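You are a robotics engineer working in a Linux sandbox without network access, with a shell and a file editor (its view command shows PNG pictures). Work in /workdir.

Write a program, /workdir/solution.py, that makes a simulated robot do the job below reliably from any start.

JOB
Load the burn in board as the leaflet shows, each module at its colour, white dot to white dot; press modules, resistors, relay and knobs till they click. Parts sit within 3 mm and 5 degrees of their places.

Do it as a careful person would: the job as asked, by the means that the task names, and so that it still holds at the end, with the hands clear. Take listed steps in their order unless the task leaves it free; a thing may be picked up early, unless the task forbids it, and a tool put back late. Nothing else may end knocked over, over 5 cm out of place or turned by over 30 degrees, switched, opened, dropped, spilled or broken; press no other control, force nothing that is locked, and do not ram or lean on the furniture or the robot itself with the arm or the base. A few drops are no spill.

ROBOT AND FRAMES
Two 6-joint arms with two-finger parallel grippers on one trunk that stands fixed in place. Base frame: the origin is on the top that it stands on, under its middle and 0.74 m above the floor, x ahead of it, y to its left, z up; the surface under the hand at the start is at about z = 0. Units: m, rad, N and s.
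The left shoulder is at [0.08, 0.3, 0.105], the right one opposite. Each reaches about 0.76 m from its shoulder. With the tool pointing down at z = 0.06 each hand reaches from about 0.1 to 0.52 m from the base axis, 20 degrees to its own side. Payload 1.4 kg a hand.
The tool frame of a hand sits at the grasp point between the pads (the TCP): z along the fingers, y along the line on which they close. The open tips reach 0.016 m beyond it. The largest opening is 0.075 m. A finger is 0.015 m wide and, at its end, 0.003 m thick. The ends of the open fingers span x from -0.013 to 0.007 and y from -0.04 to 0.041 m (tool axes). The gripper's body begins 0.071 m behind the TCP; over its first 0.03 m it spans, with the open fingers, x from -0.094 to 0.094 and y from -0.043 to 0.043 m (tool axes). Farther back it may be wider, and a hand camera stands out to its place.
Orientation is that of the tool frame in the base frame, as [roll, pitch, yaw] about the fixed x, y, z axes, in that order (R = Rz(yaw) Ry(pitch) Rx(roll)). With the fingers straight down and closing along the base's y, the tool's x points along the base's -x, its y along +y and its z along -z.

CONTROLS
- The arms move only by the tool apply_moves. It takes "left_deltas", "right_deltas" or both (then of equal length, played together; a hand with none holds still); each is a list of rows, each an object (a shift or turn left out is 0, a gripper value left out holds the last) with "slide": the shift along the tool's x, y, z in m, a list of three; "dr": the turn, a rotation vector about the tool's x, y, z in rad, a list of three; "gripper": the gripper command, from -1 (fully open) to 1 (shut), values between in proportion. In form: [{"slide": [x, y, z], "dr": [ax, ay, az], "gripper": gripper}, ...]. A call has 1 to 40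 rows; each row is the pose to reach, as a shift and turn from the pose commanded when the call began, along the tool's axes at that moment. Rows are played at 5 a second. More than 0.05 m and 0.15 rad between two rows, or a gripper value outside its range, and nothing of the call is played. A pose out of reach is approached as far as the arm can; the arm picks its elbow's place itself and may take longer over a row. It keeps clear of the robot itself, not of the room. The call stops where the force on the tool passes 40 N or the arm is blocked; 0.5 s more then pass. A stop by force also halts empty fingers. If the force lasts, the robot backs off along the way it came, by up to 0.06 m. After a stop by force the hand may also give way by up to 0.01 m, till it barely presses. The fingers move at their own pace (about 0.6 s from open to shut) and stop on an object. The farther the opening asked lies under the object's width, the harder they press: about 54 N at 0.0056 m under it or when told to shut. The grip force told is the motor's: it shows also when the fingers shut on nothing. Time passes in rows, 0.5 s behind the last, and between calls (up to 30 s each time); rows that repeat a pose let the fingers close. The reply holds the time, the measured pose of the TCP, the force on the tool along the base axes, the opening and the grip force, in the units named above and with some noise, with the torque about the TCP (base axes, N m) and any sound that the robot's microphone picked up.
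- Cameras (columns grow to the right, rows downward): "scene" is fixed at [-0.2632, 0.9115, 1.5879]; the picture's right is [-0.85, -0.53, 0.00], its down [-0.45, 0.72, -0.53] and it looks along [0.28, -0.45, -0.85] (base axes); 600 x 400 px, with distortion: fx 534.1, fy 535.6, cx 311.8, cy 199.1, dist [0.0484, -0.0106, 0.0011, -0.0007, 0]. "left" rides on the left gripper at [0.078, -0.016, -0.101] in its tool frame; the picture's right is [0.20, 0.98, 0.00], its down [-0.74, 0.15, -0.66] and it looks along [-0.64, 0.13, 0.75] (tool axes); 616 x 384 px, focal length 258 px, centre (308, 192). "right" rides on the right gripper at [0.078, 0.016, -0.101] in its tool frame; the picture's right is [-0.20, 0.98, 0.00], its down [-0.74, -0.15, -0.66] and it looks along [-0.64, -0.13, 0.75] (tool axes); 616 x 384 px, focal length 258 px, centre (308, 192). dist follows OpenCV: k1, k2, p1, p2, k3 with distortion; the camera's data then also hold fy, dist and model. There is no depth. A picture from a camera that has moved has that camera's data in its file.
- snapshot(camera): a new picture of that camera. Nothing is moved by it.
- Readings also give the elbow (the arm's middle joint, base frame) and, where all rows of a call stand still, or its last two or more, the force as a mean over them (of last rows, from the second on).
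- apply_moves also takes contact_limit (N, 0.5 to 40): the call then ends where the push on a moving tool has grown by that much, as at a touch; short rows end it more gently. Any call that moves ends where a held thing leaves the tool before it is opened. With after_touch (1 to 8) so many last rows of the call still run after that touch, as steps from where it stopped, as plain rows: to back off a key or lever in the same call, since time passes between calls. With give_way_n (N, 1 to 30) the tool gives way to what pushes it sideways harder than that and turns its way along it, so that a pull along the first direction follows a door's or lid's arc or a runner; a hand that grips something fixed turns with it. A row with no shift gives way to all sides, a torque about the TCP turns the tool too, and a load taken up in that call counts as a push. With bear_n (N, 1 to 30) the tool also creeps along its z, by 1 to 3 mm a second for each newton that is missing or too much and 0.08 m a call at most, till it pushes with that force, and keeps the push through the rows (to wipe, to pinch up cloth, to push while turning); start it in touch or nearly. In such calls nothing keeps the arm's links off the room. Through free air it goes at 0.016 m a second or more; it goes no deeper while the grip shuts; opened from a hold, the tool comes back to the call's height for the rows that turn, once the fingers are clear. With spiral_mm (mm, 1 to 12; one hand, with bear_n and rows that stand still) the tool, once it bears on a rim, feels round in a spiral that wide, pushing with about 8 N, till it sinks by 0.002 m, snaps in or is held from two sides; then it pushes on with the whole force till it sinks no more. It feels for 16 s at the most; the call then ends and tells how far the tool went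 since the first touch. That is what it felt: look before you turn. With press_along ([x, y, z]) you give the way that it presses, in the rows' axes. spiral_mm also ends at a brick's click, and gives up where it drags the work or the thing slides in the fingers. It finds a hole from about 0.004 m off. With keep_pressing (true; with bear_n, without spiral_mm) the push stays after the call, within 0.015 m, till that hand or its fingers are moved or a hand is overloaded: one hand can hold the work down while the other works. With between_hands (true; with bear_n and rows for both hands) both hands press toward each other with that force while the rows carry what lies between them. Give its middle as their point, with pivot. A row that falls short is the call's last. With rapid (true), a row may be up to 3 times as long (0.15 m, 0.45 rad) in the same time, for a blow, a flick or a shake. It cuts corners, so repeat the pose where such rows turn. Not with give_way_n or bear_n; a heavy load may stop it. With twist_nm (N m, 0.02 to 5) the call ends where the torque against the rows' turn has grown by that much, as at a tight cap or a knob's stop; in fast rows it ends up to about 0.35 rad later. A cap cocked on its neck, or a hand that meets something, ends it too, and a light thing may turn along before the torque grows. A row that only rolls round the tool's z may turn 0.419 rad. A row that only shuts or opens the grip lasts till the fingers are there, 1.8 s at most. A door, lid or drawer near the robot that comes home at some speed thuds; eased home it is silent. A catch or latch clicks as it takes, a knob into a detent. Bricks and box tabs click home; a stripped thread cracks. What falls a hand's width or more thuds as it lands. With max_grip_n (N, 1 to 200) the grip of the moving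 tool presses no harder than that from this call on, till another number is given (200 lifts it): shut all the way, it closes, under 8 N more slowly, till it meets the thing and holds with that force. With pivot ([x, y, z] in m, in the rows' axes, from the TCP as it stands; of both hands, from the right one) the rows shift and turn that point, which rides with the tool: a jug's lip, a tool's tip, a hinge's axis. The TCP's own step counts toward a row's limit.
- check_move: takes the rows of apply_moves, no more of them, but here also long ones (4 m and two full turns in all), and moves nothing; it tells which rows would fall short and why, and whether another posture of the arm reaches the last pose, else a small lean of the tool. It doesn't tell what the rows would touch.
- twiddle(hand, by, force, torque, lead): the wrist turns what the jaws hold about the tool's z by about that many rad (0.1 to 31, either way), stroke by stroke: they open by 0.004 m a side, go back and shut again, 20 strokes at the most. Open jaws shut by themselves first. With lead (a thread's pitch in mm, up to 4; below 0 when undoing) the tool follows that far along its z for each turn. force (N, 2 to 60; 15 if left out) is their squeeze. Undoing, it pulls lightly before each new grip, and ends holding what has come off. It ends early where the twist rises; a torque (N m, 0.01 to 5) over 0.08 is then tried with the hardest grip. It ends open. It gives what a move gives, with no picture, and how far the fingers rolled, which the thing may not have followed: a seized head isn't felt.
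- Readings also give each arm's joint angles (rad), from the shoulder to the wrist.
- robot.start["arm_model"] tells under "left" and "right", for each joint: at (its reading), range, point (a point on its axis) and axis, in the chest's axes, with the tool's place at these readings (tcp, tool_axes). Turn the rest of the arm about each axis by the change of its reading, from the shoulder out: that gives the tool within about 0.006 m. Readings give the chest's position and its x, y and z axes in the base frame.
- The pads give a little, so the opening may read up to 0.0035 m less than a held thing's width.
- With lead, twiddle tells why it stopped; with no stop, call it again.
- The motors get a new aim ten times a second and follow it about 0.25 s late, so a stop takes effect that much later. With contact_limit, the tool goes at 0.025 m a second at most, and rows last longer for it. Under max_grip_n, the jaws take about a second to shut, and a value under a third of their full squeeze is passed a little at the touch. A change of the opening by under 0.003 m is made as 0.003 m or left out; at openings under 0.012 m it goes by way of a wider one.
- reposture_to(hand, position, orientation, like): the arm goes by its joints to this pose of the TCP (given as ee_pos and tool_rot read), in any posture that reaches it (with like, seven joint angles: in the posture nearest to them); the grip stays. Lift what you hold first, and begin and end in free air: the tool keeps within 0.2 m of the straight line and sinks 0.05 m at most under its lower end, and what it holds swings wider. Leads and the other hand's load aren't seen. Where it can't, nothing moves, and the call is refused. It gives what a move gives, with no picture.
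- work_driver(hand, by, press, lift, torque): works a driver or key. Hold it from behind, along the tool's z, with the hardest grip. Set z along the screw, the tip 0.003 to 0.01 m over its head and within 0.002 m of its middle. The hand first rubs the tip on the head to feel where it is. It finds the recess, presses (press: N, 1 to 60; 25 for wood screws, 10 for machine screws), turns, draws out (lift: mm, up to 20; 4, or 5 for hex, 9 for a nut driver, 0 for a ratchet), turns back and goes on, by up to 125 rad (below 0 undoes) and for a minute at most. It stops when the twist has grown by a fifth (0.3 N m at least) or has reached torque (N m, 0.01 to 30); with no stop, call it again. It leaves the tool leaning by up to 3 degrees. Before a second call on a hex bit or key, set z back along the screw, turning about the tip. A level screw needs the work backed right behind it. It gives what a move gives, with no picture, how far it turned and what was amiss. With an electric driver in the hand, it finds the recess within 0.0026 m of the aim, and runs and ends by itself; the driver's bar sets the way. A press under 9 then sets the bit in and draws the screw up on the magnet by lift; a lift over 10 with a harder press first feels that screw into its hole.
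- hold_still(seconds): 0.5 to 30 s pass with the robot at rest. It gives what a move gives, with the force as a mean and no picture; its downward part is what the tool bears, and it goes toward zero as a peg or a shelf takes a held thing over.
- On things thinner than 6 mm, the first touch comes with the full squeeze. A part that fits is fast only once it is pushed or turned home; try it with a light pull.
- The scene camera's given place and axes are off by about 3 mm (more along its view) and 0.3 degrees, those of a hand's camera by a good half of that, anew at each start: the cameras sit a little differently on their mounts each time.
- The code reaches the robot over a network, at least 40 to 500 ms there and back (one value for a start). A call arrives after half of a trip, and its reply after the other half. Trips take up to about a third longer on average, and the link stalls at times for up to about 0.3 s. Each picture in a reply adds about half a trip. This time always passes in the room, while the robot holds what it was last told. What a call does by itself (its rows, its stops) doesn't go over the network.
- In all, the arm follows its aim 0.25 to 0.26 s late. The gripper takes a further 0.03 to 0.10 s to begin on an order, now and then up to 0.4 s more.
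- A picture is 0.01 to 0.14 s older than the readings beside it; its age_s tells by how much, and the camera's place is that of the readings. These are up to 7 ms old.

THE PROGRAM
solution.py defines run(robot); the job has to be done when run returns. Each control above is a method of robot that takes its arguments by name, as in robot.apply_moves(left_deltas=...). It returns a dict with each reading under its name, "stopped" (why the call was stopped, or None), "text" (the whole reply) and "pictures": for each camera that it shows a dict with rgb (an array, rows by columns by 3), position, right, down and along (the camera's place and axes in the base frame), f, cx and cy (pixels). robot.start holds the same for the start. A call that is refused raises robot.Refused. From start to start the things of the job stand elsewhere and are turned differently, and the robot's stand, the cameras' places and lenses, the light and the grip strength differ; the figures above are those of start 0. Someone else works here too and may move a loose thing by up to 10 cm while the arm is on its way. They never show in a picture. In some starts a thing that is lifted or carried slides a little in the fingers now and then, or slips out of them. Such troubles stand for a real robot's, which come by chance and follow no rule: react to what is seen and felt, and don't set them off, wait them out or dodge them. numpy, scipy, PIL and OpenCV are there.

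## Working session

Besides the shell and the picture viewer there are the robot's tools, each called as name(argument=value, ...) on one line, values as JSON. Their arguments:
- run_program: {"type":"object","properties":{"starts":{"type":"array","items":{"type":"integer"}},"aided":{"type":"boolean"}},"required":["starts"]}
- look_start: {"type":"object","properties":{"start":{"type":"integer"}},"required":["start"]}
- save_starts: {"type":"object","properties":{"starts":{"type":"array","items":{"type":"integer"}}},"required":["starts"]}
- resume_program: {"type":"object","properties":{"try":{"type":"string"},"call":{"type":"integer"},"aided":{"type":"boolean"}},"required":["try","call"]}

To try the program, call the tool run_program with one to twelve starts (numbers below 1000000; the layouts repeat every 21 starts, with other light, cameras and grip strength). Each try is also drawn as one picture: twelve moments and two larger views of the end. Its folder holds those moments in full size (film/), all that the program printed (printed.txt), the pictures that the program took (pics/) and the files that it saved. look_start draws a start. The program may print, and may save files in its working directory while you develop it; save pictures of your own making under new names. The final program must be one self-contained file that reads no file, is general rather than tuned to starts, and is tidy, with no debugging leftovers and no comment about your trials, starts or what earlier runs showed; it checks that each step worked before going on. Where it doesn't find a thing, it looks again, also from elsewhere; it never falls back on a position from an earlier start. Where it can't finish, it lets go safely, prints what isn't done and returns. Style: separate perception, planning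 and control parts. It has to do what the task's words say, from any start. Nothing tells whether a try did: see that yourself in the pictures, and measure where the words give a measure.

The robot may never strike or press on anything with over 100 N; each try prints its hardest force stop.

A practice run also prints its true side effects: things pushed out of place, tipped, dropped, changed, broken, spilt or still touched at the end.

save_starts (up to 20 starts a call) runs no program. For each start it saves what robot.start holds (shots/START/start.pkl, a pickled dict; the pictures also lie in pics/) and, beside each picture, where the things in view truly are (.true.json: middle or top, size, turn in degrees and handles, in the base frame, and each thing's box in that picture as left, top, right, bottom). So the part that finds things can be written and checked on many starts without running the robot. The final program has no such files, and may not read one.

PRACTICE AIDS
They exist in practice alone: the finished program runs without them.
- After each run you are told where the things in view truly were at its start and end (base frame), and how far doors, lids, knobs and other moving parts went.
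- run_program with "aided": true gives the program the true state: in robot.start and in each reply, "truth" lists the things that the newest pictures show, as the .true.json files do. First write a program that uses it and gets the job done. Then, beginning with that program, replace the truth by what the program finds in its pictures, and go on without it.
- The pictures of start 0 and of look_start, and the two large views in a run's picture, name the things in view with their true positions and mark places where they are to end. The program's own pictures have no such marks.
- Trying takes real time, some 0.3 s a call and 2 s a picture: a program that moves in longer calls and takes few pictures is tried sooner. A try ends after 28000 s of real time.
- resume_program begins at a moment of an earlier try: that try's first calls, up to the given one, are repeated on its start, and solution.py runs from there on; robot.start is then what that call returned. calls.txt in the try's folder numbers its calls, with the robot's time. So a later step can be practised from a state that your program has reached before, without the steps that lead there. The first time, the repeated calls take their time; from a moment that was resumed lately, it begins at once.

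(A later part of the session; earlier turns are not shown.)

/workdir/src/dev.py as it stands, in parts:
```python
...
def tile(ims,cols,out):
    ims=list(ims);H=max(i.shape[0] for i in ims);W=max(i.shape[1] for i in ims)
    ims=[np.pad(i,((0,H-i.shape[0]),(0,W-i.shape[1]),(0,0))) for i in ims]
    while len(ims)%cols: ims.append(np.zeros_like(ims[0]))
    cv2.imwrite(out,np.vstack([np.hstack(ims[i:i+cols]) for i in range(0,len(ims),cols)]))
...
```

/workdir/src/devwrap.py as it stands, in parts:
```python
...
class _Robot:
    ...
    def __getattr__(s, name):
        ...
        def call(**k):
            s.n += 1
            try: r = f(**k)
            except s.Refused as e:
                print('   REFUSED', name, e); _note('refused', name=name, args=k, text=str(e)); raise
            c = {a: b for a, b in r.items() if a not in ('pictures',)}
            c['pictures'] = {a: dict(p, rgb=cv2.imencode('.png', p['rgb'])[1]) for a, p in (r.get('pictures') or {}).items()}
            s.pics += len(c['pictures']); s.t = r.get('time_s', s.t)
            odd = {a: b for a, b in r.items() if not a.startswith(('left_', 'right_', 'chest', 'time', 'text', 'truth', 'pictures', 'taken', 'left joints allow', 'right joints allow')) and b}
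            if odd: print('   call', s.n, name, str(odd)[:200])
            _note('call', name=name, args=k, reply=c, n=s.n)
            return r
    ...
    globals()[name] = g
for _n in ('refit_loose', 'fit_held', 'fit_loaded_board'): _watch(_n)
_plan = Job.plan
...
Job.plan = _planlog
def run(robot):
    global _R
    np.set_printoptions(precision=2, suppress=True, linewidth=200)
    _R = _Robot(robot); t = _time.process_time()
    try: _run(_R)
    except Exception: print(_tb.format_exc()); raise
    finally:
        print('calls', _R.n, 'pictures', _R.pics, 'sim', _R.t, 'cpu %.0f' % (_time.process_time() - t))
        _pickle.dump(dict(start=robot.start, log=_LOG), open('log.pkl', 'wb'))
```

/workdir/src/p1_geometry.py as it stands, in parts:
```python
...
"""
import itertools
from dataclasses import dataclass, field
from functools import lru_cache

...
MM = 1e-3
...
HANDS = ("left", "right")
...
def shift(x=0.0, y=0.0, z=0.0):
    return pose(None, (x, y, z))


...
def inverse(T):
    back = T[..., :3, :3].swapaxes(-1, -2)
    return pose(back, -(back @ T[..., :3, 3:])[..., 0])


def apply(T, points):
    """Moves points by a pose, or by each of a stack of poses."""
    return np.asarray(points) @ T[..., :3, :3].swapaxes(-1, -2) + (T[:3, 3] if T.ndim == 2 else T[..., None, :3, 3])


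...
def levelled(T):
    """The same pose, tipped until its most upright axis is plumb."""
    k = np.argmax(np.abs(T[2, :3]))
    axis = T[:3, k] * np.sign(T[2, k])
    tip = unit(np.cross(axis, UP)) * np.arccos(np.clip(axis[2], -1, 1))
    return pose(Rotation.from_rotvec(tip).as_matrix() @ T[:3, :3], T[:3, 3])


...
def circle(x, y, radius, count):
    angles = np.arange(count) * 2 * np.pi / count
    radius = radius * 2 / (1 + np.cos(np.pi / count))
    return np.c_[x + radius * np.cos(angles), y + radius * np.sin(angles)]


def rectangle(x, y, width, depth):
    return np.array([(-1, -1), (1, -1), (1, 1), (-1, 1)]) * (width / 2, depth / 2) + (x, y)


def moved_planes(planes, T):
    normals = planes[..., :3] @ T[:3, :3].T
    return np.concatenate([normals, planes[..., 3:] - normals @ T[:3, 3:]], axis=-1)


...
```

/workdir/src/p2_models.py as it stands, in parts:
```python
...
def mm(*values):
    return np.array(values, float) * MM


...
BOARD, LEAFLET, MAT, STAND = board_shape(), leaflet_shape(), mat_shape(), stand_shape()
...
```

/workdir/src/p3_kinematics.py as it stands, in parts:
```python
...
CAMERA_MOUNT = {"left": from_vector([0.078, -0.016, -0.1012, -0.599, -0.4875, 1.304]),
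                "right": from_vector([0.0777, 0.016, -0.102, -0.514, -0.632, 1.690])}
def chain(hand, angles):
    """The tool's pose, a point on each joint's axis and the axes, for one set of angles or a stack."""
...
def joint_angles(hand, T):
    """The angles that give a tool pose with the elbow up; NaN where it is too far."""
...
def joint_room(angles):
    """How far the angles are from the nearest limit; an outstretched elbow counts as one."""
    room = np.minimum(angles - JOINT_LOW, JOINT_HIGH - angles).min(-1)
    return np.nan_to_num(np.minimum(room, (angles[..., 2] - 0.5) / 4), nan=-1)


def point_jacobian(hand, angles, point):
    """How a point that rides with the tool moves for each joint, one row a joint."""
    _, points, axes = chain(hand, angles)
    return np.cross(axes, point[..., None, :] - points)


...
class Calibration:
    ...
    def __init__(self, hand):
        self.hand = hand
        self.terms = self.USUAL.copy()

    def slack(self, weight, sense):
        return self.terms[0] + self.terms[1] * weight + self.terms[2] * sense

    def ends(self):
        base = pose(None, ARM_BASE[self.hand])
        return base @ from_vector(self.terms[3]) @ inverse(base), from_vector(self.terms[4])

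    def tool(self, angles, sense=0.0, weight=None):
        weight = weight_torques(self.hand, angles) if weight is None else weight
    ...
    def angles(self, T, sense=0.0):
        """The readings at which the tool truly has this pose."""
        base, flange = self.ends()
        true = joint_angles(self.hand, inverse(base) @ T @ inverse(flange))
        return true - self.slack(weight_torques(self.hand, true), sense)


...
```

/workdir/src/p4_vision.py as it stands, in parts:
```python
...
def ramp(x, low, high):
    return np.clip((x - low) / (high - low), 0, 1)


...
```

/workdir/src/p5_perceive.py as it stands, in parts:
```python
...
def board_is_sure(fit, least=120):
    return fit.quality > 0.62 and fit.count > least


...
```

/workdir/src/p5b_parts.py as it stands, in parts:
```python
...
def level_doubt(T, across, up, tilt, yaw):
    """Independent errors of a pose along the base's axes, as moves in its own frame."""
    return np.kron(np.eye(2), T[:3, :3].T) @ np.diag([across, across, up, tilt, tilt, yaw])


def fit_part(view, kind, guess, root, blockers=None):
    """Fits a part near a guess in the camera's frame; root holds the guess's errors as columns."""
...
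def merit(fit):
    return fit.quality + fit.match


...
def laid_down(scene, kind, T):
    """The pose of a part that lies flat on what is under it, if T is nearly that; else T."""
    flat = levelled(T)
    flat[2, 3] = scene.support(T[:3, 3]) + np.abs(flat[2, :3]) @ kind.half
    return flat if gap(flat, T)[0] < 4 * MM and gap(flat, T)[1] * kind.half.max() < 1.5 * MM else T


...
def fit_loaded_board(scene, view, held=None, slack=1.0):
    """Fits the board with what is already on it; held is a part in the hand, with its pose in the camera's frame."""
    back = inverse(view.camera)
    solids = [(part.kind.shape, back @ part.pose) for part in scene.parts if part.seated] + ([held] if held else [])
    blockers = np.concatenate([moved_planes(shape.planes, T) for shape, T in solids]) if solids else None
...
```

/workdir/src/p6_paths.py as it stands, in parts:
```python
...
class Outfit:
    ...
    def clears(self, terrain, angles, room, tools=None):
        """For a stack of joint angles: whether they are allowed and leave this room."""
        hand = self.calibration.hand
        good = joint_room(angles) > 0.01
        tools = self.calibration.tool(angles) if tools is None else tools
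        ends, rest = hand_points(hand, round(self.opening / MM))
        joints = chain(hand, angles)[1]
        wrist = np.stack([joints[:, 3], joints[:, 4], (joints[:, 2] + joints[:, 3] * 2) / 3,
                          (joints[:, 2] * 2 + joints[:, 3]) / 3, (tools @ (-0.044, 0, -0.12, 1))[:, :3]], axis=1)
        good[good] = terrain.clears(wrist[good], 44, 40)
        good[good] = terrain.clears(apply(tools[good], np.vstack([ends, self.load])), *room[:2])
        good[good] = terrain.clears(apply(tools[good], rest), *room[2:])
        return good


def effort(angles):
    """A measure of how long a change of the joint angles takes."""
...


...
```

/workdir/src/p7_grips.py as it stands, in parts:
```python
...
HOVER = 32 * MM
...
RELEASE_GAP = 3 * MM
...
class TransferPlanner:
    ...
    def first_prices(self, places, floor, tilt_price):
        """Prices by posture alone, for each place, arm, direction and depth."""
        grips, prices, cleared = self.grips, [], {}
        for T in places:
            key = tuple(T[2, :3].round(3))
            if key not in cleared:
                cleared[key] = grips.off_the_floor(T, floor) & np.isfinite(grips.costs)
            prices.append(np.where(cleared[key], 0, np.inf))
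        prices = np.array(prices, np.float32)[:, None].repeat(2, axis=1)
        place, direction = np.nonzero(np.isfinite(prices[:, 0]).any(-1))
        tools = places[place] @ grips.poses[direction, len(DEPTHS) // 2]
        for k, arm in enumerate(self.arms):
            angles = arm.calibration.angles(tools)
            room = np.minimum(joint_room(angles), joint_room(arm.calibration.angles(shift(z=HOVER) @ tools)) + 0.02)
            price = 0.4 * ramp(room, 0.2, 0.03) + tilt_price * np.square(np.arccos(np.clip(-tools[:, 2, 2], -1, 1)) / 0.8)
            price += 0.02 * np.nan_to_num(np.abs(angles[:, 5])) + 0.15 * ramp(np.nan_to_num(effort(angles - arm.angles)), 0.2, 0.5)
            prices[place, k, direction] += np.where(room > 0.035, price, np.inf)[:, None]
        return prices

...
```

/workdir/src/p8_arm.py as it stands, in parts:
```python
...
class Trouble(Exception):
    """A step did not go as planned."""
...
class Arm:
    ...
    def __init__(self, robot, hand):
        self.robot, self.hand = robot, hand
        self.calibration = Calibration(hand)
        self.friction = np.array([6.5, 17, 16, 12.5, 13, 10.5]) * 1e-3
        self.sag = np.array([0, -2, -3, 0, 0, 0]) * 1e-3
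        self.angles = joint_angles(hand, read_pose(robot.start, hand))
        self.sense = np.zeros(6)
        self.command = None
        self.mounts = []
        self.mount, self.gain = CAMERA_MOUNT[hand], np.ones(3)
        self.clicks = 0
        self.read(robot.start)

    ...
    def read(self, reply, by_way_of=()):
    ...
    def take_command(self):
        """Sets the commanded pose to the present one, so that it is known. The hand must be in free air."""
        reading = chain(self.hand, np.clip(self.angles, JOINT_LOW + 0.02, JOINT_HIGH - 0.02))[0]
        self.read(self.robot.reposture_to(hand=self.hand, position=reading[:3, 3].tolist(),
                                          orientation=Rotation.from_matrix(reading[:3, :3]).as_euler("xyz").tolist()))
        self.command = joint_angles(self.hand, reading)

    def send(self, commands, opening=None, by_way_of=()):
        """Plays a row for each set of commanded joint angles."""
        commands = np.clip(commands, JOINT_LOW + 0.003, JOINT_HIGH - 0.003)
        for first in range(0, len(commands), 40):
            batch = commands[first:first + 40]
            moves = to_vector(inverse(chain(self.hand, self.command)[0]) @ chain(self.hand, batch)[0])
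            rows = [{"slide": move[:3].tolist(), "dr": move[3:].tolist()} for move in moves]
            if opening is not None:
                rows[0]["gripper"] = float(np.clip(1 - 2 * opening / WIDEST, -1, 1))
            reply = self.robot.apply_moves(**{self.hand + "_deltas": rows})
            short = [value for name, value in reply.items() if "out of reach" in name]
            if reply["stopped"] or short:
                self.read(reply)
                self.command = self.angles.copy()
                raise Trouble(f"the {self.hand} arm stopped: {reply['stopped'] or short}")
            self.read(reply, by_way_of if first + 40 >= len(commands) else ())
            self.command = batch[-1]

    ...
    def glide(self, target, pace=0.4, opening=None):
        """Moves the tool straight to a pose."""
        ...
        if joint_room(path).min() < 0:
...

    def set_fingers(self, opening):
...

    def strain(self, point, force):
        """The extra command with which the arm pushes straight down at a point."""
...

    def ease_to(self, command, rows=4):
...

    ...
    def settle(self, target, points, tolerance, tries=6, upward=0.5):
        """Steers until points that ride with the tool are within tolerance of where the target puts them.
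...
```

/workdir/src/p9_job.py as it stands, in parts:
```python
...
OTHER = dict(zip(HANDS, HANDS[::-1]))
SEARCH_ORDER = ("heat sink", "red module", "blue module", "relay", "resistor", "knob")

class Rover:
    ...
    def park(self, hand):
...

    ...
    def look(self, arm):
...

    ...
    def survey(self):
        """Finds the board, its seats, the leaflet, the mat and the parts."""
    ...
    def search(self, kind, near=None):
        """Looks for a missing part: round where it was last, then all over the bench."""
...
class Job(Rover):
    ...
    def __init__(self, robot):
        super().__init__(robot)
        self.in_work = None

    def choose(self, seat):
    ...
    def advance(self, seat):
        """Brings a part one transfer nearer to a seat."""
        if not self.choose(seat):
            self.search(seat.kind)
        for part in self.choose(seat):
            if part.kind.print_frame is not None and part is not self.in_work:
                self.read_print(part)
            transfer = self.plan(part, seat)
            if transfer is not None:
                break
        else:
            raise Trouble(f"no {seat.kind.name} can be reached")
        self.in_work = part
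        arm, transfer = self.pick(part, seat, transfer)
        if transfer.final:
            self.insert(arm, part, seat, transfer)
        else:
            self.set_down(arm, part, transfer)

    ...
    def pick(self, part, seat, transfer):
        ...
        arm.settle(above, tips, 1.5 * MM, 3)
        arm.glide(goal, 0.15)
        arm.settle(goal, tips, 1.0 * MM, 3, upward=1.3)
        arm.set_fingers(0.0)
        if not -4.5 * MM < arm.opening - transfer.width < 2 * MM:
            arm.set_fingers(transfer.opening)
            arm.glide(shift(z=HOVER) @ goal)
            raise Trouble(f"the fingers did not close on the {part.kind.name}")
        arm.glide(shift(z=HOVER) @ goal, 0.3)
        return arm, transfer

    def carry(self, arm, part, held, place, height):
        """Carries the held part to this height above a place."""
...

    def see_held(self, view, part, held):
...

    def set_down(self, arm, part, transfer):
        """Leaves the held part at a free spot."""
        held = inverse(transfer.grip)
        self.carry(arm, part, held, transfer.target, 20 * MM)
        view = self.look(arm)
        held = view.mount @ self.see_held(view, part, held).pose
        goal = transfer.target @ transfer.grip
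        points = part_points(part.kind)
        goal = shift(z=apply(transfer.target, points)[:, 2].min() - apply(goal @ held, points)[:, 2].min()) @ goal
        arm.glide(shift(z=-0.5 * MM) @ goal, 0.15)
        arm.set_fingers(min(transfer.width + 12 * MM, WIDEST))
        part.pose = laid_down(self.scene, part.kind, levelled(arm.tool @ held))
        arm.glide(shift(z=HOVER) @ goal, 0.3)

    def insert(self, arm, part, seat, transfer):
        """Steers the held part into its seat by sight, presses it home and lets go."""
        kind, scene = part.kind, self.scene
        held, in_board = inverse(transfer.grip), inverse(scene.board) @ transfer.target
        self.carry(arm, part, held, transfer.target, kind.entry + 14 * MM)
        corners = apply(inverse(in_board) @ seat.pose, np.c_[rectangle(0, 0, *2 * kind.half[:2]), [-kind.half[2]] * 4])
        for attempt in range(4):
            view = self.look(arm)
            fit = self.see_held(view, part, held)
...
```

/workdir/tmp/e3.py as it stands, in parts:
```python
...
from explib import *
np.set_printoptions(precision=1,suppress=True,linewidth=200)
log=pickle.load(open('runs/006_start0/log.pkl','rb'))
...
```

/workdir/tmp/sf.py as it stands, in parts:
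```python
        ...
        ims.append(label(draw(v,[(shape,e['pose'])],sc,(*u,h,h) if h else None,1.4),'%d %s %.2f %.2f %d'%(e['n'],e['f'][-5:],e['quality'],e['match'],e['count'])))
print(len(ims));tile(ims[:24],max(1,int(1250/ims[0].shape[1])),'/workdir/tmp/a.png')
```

```bash
cd /workdir; python - <<'E'
s=open('/workdir/src/p3_kinematics.py').read()
s=s.replace('''def point_jacobian''','''def body_room(hand, angles):
    """How much farther the hand is from its own arm's base and upper arm than the robot wants it to be."""
    tool, joints, _ = chain(hand, angles)
    points = apply(tool, np.array([CAMERA_MOUNT[hand][:3, 3], (-0.03, 0, -0.05), (-0.044, 0, -0.13)]))
    rooms = []
    for a, b, wanted in ((joints[..., :1, :] * (1, 1, 0), joints[..., :1, :], mm(96, 120, 105)),
                         (joints[..., 1:2, :], joints[..., 2:3, :], mm(75, 112, 92))):
        share = np.clip(((points - a) * (b - a)).sum(-1) / np.square(b - a).sum(-1), 0, 1)
        rooms.append((np.linalg.norm(points - a - share[..., None] * (b - a), axis=-1) - wanted).min(-1))
    return np.nan_to_num(np.minimum(*rooms), nan=-1)


def point_jacobian''')
s=s.replace('''        self.terms = self.USUAL.copy()
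''','''        self.terms = self.USUAL.copy()
        self.refused = []

    def allows(self, angles):
        """Whether postures are clear of the arm itself and unlike those that the robot has refused."""
        good = body_room(self.hand, angles) > 0
        for refused in self.refused:
            good &= np.abs(angles - refused).max(-1) > 0.2
        return good
''')
open('/workdir/src/p3_kinematics.py','w').write(s)
s=open('/workdir/src/p6_paths.py').read()
s=s.replace("good = joint_room(angles) > 0.01\n","good = (joint_room(angles) > 0.01) & self.calibration.allows(angles)\n")
open('/workdir/src/p6_paths.py','w').write(s)
s=open('/workdir/src/p7_grips.py').read()
s=s.replace('''            prices[place, k, direction] += np.where(room > 0.035, price, np.inf)[:, None]''','''            price += ramp(body_room(arm.hand, angles), 25 * MM, 0)
            prices[place, k, direction] += np.where((room > 0.035) & arm.calibration.allows(angles), price, np.inf)[:, None]''')
open('/workdir/src/p7_grips.py','w').write(s)
s=open('/workdir/src/p8_arm.py').read()
s=s.replace('''                self.command = self.angles.copy()
                raise''','''                self.command, self.astray = self.angles.copy(), True
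                if short:
                    rows = [int(word) for word in re.findall(r"row (\\d+)", str(short))]
                    self.calibration.refused += [batch[-1]] + [batch[row - 1] for row in rows[:1] if effort(batch[row - 1] - self.angles) > 0.3]
                raise''')
s=s.replace("        self.command = None\n","        self.command, self.astray = None, True\n")
s=s.replace("        self.command = joint_angles(self.hand, reading)\n","        self.command, self.astray = joint_angles(self.hand, reading), False\n")
open('/workdir/src/p8_arm.py','w').write(s)
s=open('/workdir/src/p1_geometry.py').read()
s=s.replace("import itertools\n","import itertools\nimport re\n")
open('/workdir/src/p1_geometry.py','w').write(s)

s=open('/workdir/src/p9_job.py').read()
a=s.index('    def insert(');b=s.index('def run(robot)')
s=s[:a]+'''    def sight(self, arm, part, held):
        """The held part's pose in the tool's frame and the board's pose, as one picture shows them."""
        view = self.look(arm)
        fit = self.see_held(view, part, held)
        board = fit_loaded_board(self.scene, view, (part.kind.shape, fit.pose))
        if not board_is_sure(board):
            raise Trouble("the board does not show")
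        return view.mount @ fit.pose, view.camera @ board.pose

    def insert(self, arm, part, seat, transfer):
        """Steers the held part into its seat by sight, presses it home and lets go."""
        kind, clicks = part.kind, arm.clicks
        held, in_board = inverse(transfer.grip), inverse(self.scene.board) @ transfer.target
        self.carry(arm, part, held, transfer.target, kind.entry + 14 * MM)
        corners = apply(inverse(in_board) @ seat.pose, np.c_[rectangle(0, 0, *2 * kind.half[:2]), [-kind.half[2]] * 4])
        for aside in SEEK * (0.9 * MM if kind.name == "knob" else 1.2 * MM):
            for _ in range(4):
                held, board = self.sight(arm, part, held)
                place = board @ shift(*aside) @ in_board
                goal = place @ inverse(held)
                gate = shift(z=kind.entry + 2.5 * MM) @ goal
                far = np.linalg.norm(apply(arm.tool @ held, corners) - apply(gate @ held, corners), axis=1).max()
                if far > 2 * MM:
                    arm.glide(gate, 0.2)
                arm.settle(gate, apply(held, corners), 0.6 * MM)
                if far < 4 * MM:
                    break
            def miss():
                return apply(inverse(board), apply(arm.tool @ held, corners)).mean(0) - apply(in_board, corners).mean(0)
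            print("   g", miss() / MM, end="")
            arm.glide(shift(z=max(kind.entry - 8 * MM, 0)) @ goal, 0.08)
            print(" d", miss() / MM, end="")
            if kind.entry > 8 * MM:
                arm.glide(goal, 0.08)
            rest = arm.command
            arm.ease_to(rest + arm.strain(place[:3, 3], 5), 2)
            print(" b", miss() / MM, end="")
            if kind.name in ("knob", "heat sink"):
                h, b = self.sight(arm, part, held)
                print(" pic", (apply(inverse(b) @ arm.tool @ h, corners) - apply(in_board, corners))[[0, 2]].ravel() / MM, end="")
            if miss()[2] < 0.5 * kind.entry or arm.clicks > clicks:
                break
            print()
            arm.ease_to(rest, 2)
            arm.glide(gate, 0.15)
        else:
            raise Trouble(f"the {kind.name} does not go in")
        for force in (12, 18, 24, 30) if kind.name != "heat sink" else ():
            if arm.clicks == clicks:
                arm.ease_to(rest + arm.strain(place[:3, 3], force), 2)
                print(" F%d" % force, end="")
        arm.ease_to(rest)
        arm.set_fingers(transfer.width + 2 * RELEASE_GAP)
        part.pose, part.seated, seat.part, self.holding = transfer.target, True, part, None
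        arm.glide(shift(z=HOVER) @ goal, 0.3)
        view = self.look(arm)
        board = fit_loaded_board(self.scene, view)
        fit = fit_seated(self.scene, view, part, board.pose)
        print(" clicks", arm.clicks - clicks, "seen %.2f" % merit(fit), (inverse(board.pose) @ fit.pose - in_board)[:3, 3] / MM)

    def recover(self):
        """Gets the hands free and clear again after a step has gone wrong."""
        if self.holding:
            arm, part, transfer = self.holding
            if arm.opening < transfer.width - 7 * MM:
                self.scene.parts.remove(part)
                self.holding, self.lost_near = None, arm.tool[:3, 3] * (1, 1, 0)
        for arm in self.arms.values():
            if arm.astray:
                if arm.tool[2, 3] < 0.07:
                    arm.glide(shift(z=15 * MM) @ arm.tool)
                arm.take_command()
        if self.holding:
            arm, part, transfer = self.holding
            self.set_down(arm, part, replace(transfer, target=transfer.source))

    def load(self):
        self.survey()
        print(len(self.scene.parts), "parts")
        for seat in self.seats:
            troubles = 0
            print(seat.name, end="")
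            while seat.part is None and troubles < 4:
                try:
                    self.recover()
                    self.advance(seat)
                except Trouble as trouble:
                    print("  ", trouble)
                    troubles += 1
        for hand in HANDS:
            self.park(hand)


'''+s[b:]
s=s.replace("        self.in_work = None\n","        self.in_work = self.holding = self.lost_near = None\n")
s=s.replace("            self.search(seat.kind)\n","            self.search(seat.kind, self.lost_near)\n")
s=s.replace('''        arm.glide(shift(z=HOVER) @ goal, 0.3)
        return arm, transfer''','''        self.holding = arm, part, transfer
        arm.glide(shift(z=HOVER) @ goal, 0.3)
        return arm, transfer''')
s=s.replace('''        part.pose = laid_down(self.scene, part.kind, levelled(arm.tool @ held))
''','''        part.pose, self.holding = laid_down(self.scene, part.kind, levelled(arm.tool @ held)), None
''')
s=s.replace('''SEARCH_ORDER =''','''SEEK = np.vstack([[(0, 0)] * 2, circle(0, 0, 1, 6)[[0, 3, 1, 4, 2, 5]], circle(0, 0, 1.8, 6)[:, ::-1]])
SEARCH_ORDER =''')
open('/workdir/src/p9_job.py','w').write(s)
s=open('/workdir/src/p1_geometry.py').read()
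s=s.replace("import dataclass, field","import dataclass, field, replace")
open('/workdir/src/p1_geometry.py','w').write(s)
s=open('/workdir/src/p5b_parts.py').read()
s+='''

def fit_seated(scene, view, part, board):
    """Fits a part at its seat; board is the board's pose in the camera's frame."""
    placed = board @ inverse(scene.board)
    things = [(BOARD, scene.board)] + [(other.kind.shape, other.pose) for other in scene.parts if other.seated and other is not part]
    blockers = np.concatenate([moved_planes(shape.planes, placed @ T) for shape, T in things])
    return fit_part(view, part.kind, placed @ part.pose, level_doubt(part.pose, 0.5 * MM, 3 * MM, 0.4 * MM / part.kind.half.max(), 0.01), blockers)
'''
open('/workdir/src/p5b_parts.py','w').write(s)
s=open('/workdir/src/devwrap.py').read()
s=s.replace("'fit_held', 'fit_loaded_board')","'fit_held', 'fit_loaded_board', 'fit_seated')").replace("            if odd: print","            if odd and odd != {'heard': 'snap'}: print").replace("precision=2","precision=1")
open('/workdir/src/devwrap.py','w').write(s)
E
./mk.sh
```

```text
(no output)
```

run_program(starts=[0,5,24], aided=true)

```text
start 0: the program crashed; ended at 279 s after 137 calls; force stops 0; side effects: none; picture: runs/013_start0/film.png
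truly, at the start (base frame, m): heat sink middle [0.271, -0.348, 0.011], turned -157.0 degrees; heat sink middle [0.442, -0.337, 0.011], turned -89.0 degrees; red hybrid module middle [0.348, 0.325, 0.015], turned -90.0 degrees; blue hybrid module middle [0.184, 0.153, 0.009], turned 128.0 degrees; blue hybrid module middle [0.411, 0.325, 0.015], turned 90.0 degrees; red hybrid module middle [0.411, 0.267, 0.015], turned -90.0 degrees; blue hybrid module middle [0.49, 0.243, 0.015], turned 8.0 degrees; red hybrid module middle [0.474, 0.325, 0.015], turned 90.0 degrees; blue hybrid module middle [0.208, 0.387, 0.009], turned -56.0 degrees; red hybrid module middle [0.3, 0.299, 0.015], turned 176.0 degrees; load resistor middle [0.561, 0.415, 0.006], turned -4.0 degrees; load resistor middle [0.361, 0.424, 0.009], turned 107.0 degrees; load resistor middle [0.212, 0.458, 0.006], turned 32.0 degrees; load resistor middle [0.382, 0.228, 0.01], turned -159.0 degrees; push knob middle [0.324, -0.217, 0.009], turned 124.0 degrees; push knob middle [0.338, -0.122, 0.009], turned 104.0 degrees
truly, at the end (base frame, m): heat sink middle [0.271, -0.348, 0.011], turned -157.0 degrees; heat sink middle [0.442, -0.337, 0.011], turned -89.0 degrees; red hybrid module middle [0.348, 0.325, 0.015], turned -90.0 degrees; blue hybrid module middle [0.184, 0.153, 0.009], turned 128.0 degrees; blue hybrid module middle [0.411, 0.325, 0.015], turned 90.0 degrees; red hybrid module middle [0.411, 0.267, 0.015], turned -90.0 degrees; blue hybrid module middle [0.49, 0.243, 0.015], turned 8.0 degrees; red hybrid module middle [0.474, 0.325, 0.015], turned 90.0 degrees; blue hybrid module middle [0.208, 0.387, 0.009], turned -56.0 degrees; load resistor middle [0.561, 0.415, 0.006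], turned -4.0 degrees; load resistor middle [0.361, 0.424, 0.009], turned 107.0 degrees; load resistor middle [0.101, -0.116, 0.006], turned 32.0 degrees; load resistor middle [0.382, 0.228, 0.01], turned -159.0 degrees; push knob middle [0.324, -0.217, 0.009], turned 124.0 degrees; push knob middle [0.338, -0.122, 0.009], turned 104.0 degrees; push knob middle [0.414, -0.134, 0.009], turned -15.0 degrees
rm
   no clear way for the right arm
   no clear way for the right arm
red module 4   no clear way for the right arm
   no clear way for the right arm
   no clear way for the right arm
   no clear way for the right arm
heat sink 1   no clear way for the right arm
   no clear way for the right arm
   no clear way for the right arm
   no clear way for the right arm
heat sink 2   no clear way for the right arm
   no clear way for the right arm
   no clear way for the right arm
   no clear way for the right arm
knob 1   no clear way for the right arm
   no clear way for the right arm
   no clear way for the right arm
   no clear way for the right arm
knob 2   no clear way for the right arm
   no clear way for the right arm
   no clear way for the right arm
   no clear way for the right arm
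knob 3   no clear way for the right arm
   no clear way for the right arm
   no clear way for the right arm
   no clear way for the right arm
knob 4   no clear way for the right arm
   no clear way for the right arm
   no clear way for the right arm
   no clear way for the right arm
Traceback (most recent call last):
  File "solution.py", line 2265, in run
    try: _run(_R)
         ~~~~^^^^
  File "solution.py", line 2207, in run
    Job(robot).load()
    ~~~~~~~~~~~~~~~^^
  File "solution.py", line 2203, in load
    self.park(hand)
    ~~~~~~~~~^^^^^^
  File "solution.py", line 1865, in park
    self.travel(arm, PARK[hand], self.terrains()[hand])
    ~~~~~~~~~~~^^^^^^^^^^^^^^^^^^^^^^^^^^^^^^^^^^^^^^^^
  File "solution.py", line 1859, in travel
    raise Trouble(f"no clear way for the {arm.hand} arm")
<run_path>.Trouble: no clear way for the right arm

calls 137 pictures 32 sim 278.6 cpu 72
Traceback (most recent call last):
  File "solution.py", line 2265, in run
    try: _run(_R)
         ~~~~^^^^
  File "solution.py", line 2207, in run
    Job(robot).load()
    ~~~~~~~~~~~~~~~^^
  File "solution.py", line 2203, in load
    self.park(hand)
    ~~~~~~~~~^^^^^^
  File "solution.py", line 1865, in park
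    self.travel(arm, PARK[hand], self.terrains()[hand])
    ~~~~~~~~~~~^^^^^^^^^^^^^^^^^^^^^^^^^^^^^^^^^^^^^^^^
  File "solution.py", line 1859, in travel
    raise Trouble(f"no clear way for the {arm.hand} arm")
<run_path>.Trouble: no clear way for the right arm

start 5: the program ran to its end; ended at 1668 s after 849 calls; force stops 0; side effects: burn knob is still touched; picture: runs/013_start5/film.png
truly, at the start (base frame, m): heat sink middle [0.313, -0.17, 0.011], turned -6.0 degrees; heat sink middle [0.343, -0.268, 0.011], turned 2.0 degrees; red hybrid module middle [0.344, 0.29, 0.015], turned -65.0 degrees; blue hybrid module middle [0.2, 0.181, 0.009], turned 55.0 degrees; blue hybrid module middle [0.411, 0.275, 0.015], turned 90.0 degrees; red hybrid module middle [0.404, 0.192, 0.015], turned -142.0 degrees; blue hybrid module middle [0.505, 0.144, 0.009], turned -8.0 degrees; red hybrid module middle [0.474, 0.275, 0.015], turned 90.0 degrees; blue hybrid module middle [0.237, 0.366, 0.012], turned -102.0 degrees; red hybrid module middle [0.348, 0.217, 0.015], turned -90.0 degrees; load resistor middle [0.618, 0.356, 0.006], turned -95.0 degrees; load resistor middle [0.43, 0.394, 0.006], turned 123.0 degrees; load resistor middle [0.287, 0.179, 0.01], turned -26.0 degrees; load resistor middle [0.532, 0.337, 0.006], turned 104.0 degrees; push knob middle [0.195, -0.352, 0.009], turned 26.0 degrees; push knob middle [0.26, -0.395, 0.009], turned -86.0 degrees
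truly, at the end (base frame, m): heat sink middle [0.362, 0.021, 0.052], turned 90.0 degrees; heat sink middle [0.339, -0.268, 0.011], turned 2.0 degrees; red hybrid module middle [0.294, 0.092, 0.033], turned -90.0 degrees; blue hybrid module middle [0.362, -0.004, 0.033], turned -90.0 degrees; blue hybrid module middle [0.294, 0.044, 0.033], turned -90.0 degrees; red hybrid module middle [0.294, -0.052, 0.033], turned -89.0 degrees; blue hybrid module middle [0.294, -0.004, 0.033], turned -90.0 degrees; red hybrid module middle [0.362, 0.044, 0.033], turned -90.0 degrees; blue hybrid module middle [0.362, 0.092, 0.033], turned -90.0 degrees; red hybrid module middle [0.362, -0.052, 0.032], turned -89.0 degrees; load resistor middle [0.618, 0.356, 0.006], turned -95.0 degrees; load resistor middle [0.287, 0.179, 0.01], turned -26.0 degrees; load resistor middle [0.532, 0.337, 0.006], turned 104.0 degrees; push knob middle [0.195, -0.352, 0.009], turned 26.0 degrees; push knob middle [0.26, -0.395, 0.009], turned -86.0 degrees; push knob middle [0.183, -0.343, 0.14], turned -169.0 degrees
ow in the fingers
   the resistor does not show in the fingers
   the resistor does not show in the fingers
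resistor 3   the resistor does not show in the fingers
   the resistor does not show in the fingers
   the resistor does not show in the fingers
   the resistor does not show in the fingers
resistor 4   the resistor does not show in the fingers
   the resistor does not show in the fingers
   the resistor does not show in the fingers
   the resistor does not show in the fingers
relay 1   g [0.3 0.1 8.1] d [-1.  -0.8  1.5] b [-2.7  0.5 -2.7] F12 F18 F24 F30 clicks 0 seen 1.64 [0.1 0.1 0.2]
blue module 1   g [-0.5 -0.2  8.3] d [-0.8  0.9  1.2] b [-0.   0.5  0.7] F12 F18 clicks 1 seen 1.29 [-0.1  0.  -0. ]
red module 1   g [0.2 0.1 6.4] d [-0.2 -0.8  2.2] b [-0.  -0.6 -0.1] F12 F18 F24 clicks 1 seen 1.33 [-0.1  0.   0.2]
blue module 2   g [0.8 0.6 5.9] d [-0.1  0.1  0.6] b [ 0.1 -0.5 -0.4] F12 F18 clicks 1 seen 1.34 [-0.1  0.  -0.1]
red module 2   the red module does not show in the fingers
   g [-0.1 -0.2  8.3] d [ 0.3 -0.2  1. ] b [-0.1 -0.4  0.6] F12 F18 F24 F30 clicks 1 seen 1.13 [0.2 0.  0.2]
red module 3   g [0.2 0.2 8.2] d [-0.2  0.   0.2] b [ 0.1 -0.6 -0. ] F12 F18 clicks 1 seen 1.37 [-0.1 -0.   0.2]
blue module 3   g [0.1 0.  7.7] d [ 0.5 -0.2  1.8] b [ 0.9 -0.5  1.1] F12 clicks 1 seen 1.35 [ 0.  -0.  -0.1]
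blue module 4   g [ 0.  -0.1  7.2] d [ 0.7 -0.6  0.6] b [ 0.5 -0.5  0.2] F12 F18 clicks 1 seen 1.57 [ 0.1 -0.1  0.2]
red module 4   g [0.4 0.5 7. ] d [ 1.6 -0.8  1.7] b [ 1.6 -1.2  0.9] F12 F18 clicks 1 seen 1.63 [ 0.1 -0.1 -0. ]
heat sink 1   the board does not show
   g [-0.2 -0.5 18.6] d [ 1.2 -0.6  5.4] b [ 0.2 -1.6 -1.7] pic [ 0.1 -1.1 -0.2  0.1 -0.9 -0.7] clicks 0 seen 1.66 [-0.1 -0.   0. ]
heat sink 2   the board does not show
   the board does not show
   the board does not show
   the board does not show
knob 1   the board does not show
   the board does not show
   the board does not show
   g [-0.  -0.2 12.7] d [ 0.9 -1.1  2.1] b [ 0.9 -1.1 -0. ]   the board does not show
knob 2   no clear way for the right arm
   no clear way for the right arm
   no clear way for the right arm
   no clear way for the right arm
knob 3   no clear way for the right arm
   no clear way for the right arm
   no clear way for the right arm
   no clear way for the right arm
knob 4   no clear way for the right arm
   no clear way for the right arm
   no clear way for the right arm
   no clear way for the right arm
calls 849 pictures 156 sim 1667.9 cpu 120

start 24: the program ran to its end; ended at 1416 s after 800 calls; force stops 0; side effects: none; picture: runs/013_start24/film.png
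truly, at the start (base frame, m): heat sink middle [0.296, -0.103, 0.011], turned -3.0 degrees; heat sink middle [0.542, -0.261, 0.011], turned -153.0 degrees; red hybrid module middle [0.365, 0.373, 0.015], turned -113.0 degrees; blue hybrid module middle [0.285, 0.267, 0.015], turned -90.0 degrees; blue hybrid module middle [0.424, 0.457, 0.009], turned -88.0 degrees; red hybrid module middle [0.411, 0.267, 0.015], turned -90.0 degrees; blue hybrid module middle [0.493, 0.271, 0.015], turned 151.0 degrees; red hybrid module middle [0.548, 0.395, 0.009], turned -99.0 degrees; blue hybrid module middle [0.296, 0.341, 0.015], turned 40.0 degrees; red hybrid module middle [0.348, 0.267, 0.015], turned -90.0 degrees; load resistor middle [0.492, 0.184, 0.006], turned 157.0 degrees; load resistor middle [0.448, 0.335, 0.012], turned 40.0 degrees; load resistor middle [0.173, 0.377, 0.006], turned -179.0 degrees; load resistor middle [0.492, 0.49, 0.006], turned -8.0 degrees; push knob middle [0.356, -0.253, 0.009], turned -19.0 degrees; push knob middle [0.216, -0.201, 0.009], turned -164.0 degrees
truly, at the end (base frame, m): heat sink middle [0.362, 0.069, 0.052], turned -90.0 degrees; heat sink middle [0.295, 0.071, 0.052], turned -90.0 degrees; red hybrid module middle [0.362, 0.094, 0.033], turned -91.0 degrees; blue hybrid module middle [0.294, 0.046, 0.033], turned -90.0 degrees; blue hybrid module middle [0.424, 0.457, 0.009], turned -88.0 degrees; red hybrid module middle [0.362, -0.002, 0.033], turned -91.0 degrees; blue hybrid module middle [0.362, 0.046, 0.033], turned -91.0 degrees; red hybrid module middle [0.548, 0.395, 0.009], turned -99.0 degrees; blue hybrid module middle [0.294, 0.094, 0.033], turned -90.0 degrees; red hybrid module middle [0.294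, -0.002, 0.033], turned -90.0 degrees; load resistor middle [0.492, 0.184, 0.006], turned 157.0 degrees; load resistor middle [0.448, 0.335, 0.012], turned 40.0 degrees; load resistor middle [0.173, 0.377, 0.006], turned -179.0 degrees; load resistor middle [0.498, 0.483, 0.006], turned -8.0 degrees; push knob middle [0.294, -0.038, 0.056], turned -34.0 degrees; push knob middle [0.294, 0.178, 0.056], turned -55.0 degrees
does not show in the fingers
   the resistor does not show in the fingers
resistor 3   the resistor does not show in the fingers
   the resistor does not show in the fingers
   the resistor does not show in the fingers
   the resistor does not show in the fingers
resistor 4   the resistor does not show in the fingers
   the resistor does not show in the fingers
   the resistor does not show in the fingers
   the resistor does not show in the fingers
relay 1   g [-0.2 -0.1  8. ] d [ 1.1 -0.4  0.8] b [ 1.7 -0.3 -0. ] F12 F18 clicks 1 seen 1.90 [-0.  -0.  -0.4]
blue module 1   the blue module is not where it was
   the blue module is not where it was
   the blue module is not where it was
   the blue module is not where it was
red module 1   g [ 0.  -0.   8.5] d [-0.5 -0.6  0.5] b [-0.4 -0.5  0.4] F12 F18 clicks 1 seen 1.47 [-0.  -0.1  0.1]
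blue module 2   g [-0.  -0.2  6.2] d [ 0.6 -1.7  2.1] b [ 0.4 -1.5  1.9] F12 F18 clicks 1 seen 1.43 [ 0.1 -0.1  0.2]
red module 2   g [0.2 0.2 7.4] d [-1.5 -0.1  1.4] b [-1.2 -0.4  1. ] F12 F18 F24 clicks 1 seen 1.11 [-0.1  0.  -0.1]
red module 3   the red module is not where it was
   the red module is not where it was
   the red module is not where it was
   the red module is not where it was
blue module 3   g [0.1 0.3 8.1] d [ 0.6 -0.8  1.9] b [ 0.6 -1.2  1.4] F12 F18 clicks 1 seen 1.12 [-0.1 -0.1  0. ]
blue module 4   g [-0.1  0.   6.8] d [-0.2  0.7  1.6] b [-0.3  0.   0.6] F12 F18 clicks 1 seen 1.13 [-0.1 -0.1 -0. ]
red module 4   g [ 0.  -0.3  7.1] d [0.2 0.3 0.9] b [ 0.5 -0.4 -0.5] F12 F18 clicks 1 seen 1.27 [-0.1 -0.   0.4]
heat sink 1   g [ 0.8 -0.1 18.9] d [-0.7  0.4  5.8] b [ 0.7 -0.2 -0.3] pic [ 1.1 -0.5 -0.8  1.   0.6 -0. ] clicks 0 seen 1.56 [ 0.1 -0.1  0.4]
heat sink 2   the heat sink does not show in the fingers
   g [ 0.9 -0.5 17.9] d [ 2.4 -1.8  6.6] b [ 1.4 -0.4 -0.3] pic [ 1.2  0.1  0.9  1.3 -0.7 -0.1] clicks 0 seen 1.68 [0.  0.7 0.5]
knob 1   g [-0.2  0.2 14.3] d [-0.3  0.7  3.7] b [0.4 0.4 0.4] pic [0.7 0.6 0.6 0.7 0.6 0.7] F12 clicks 1 seen 1.66 [-0.1  0.2  0.4]
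knob 2   the board does not show
   the board does not show
   the board does not show
   the board does not show
knob 3   the board does not show
   g [ 0.  -0.2 13.8] d [0.7 0.6 4.2] b [ 0.8  0.5 -0.5] pic [0.6 0.3 0.5 0.5 0.5 0.6] F12 clicks 1 seen 1.67 [0.1 0.  0.1]
knob 4   g [-0.4 -0.  13.1] d [0.1 0.6 3.1] b [0.5 1.1 0.6] pic [-0.4  0.4  0.8 -0.4  0.3  0.9] F12 clicks 1 seen 1.46 [0.1 0.1 1.1]
calls 800 pictures 154 sim 1415.9 cpu 102
```

```bash
cd /workdir; head -12 runs/013_start0/printed.txt | cut -c1-200; grep -h call runs/013_start5/printed.txt runs/013_start24/printed.txt | cut -c1-200|head; python - <<'E'
s=open('/workdir/tmp/sf.py').read()
s=s.replace("tile(ims[:24]","N=int(sys.argv[5]) if len(sys.argv)>5 else 8;ims=ims[::max(1,len(ims)//N)];tile(ims[:N]")
open('/workdir/tmp/sf.py','w').write(s)
E
python tmp/sf.py 013_start5 "f=='fit_held' and m<1.0" 1.5 100 8; cp tmp/a.png tmp/b.png;  python tmp/sf.py 013_start5 "f=='fit_loaded_board' and (quality<.62 or count<120)" 1 0 4
```

```text
19 parts
resistor 1   g [0.4 0.5 8.3] d [ 0.2 -1.4  2.5] b [ 3.5 -3.5 -4.7] F12 F18   call 91 apply_moves {'stopped': 'stopped in row 4 (right hand): the arm was blocked; the commanded pose is now the measured
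   the right arm stopped: stopped in row 4 (right hand): the arm was blocked; the commanded pose is now the measured one
   call 92 apply_moves {'stops so far': 1}
   call 93 reposture_to {'stops so far': 1}
   call 94 apply_moves {'stops so far': 1}
   call 96 apply_moves {'stops so far': 1}
   call 97 apply_moves {'stops so far': 1}
   call 98 apply_moves {'stops so far': 1}
   call 99 apply_moves {'stops so far': 1}
   call 101 apply_moves {'stops so far': 1}
   call 102 apply_moves {'stops so far': 1}
calls 849 pictures 156 sim 1667.9 cpu 120
calls 800 pictures 154 sim 1415.9 cpu 102
17
9
```

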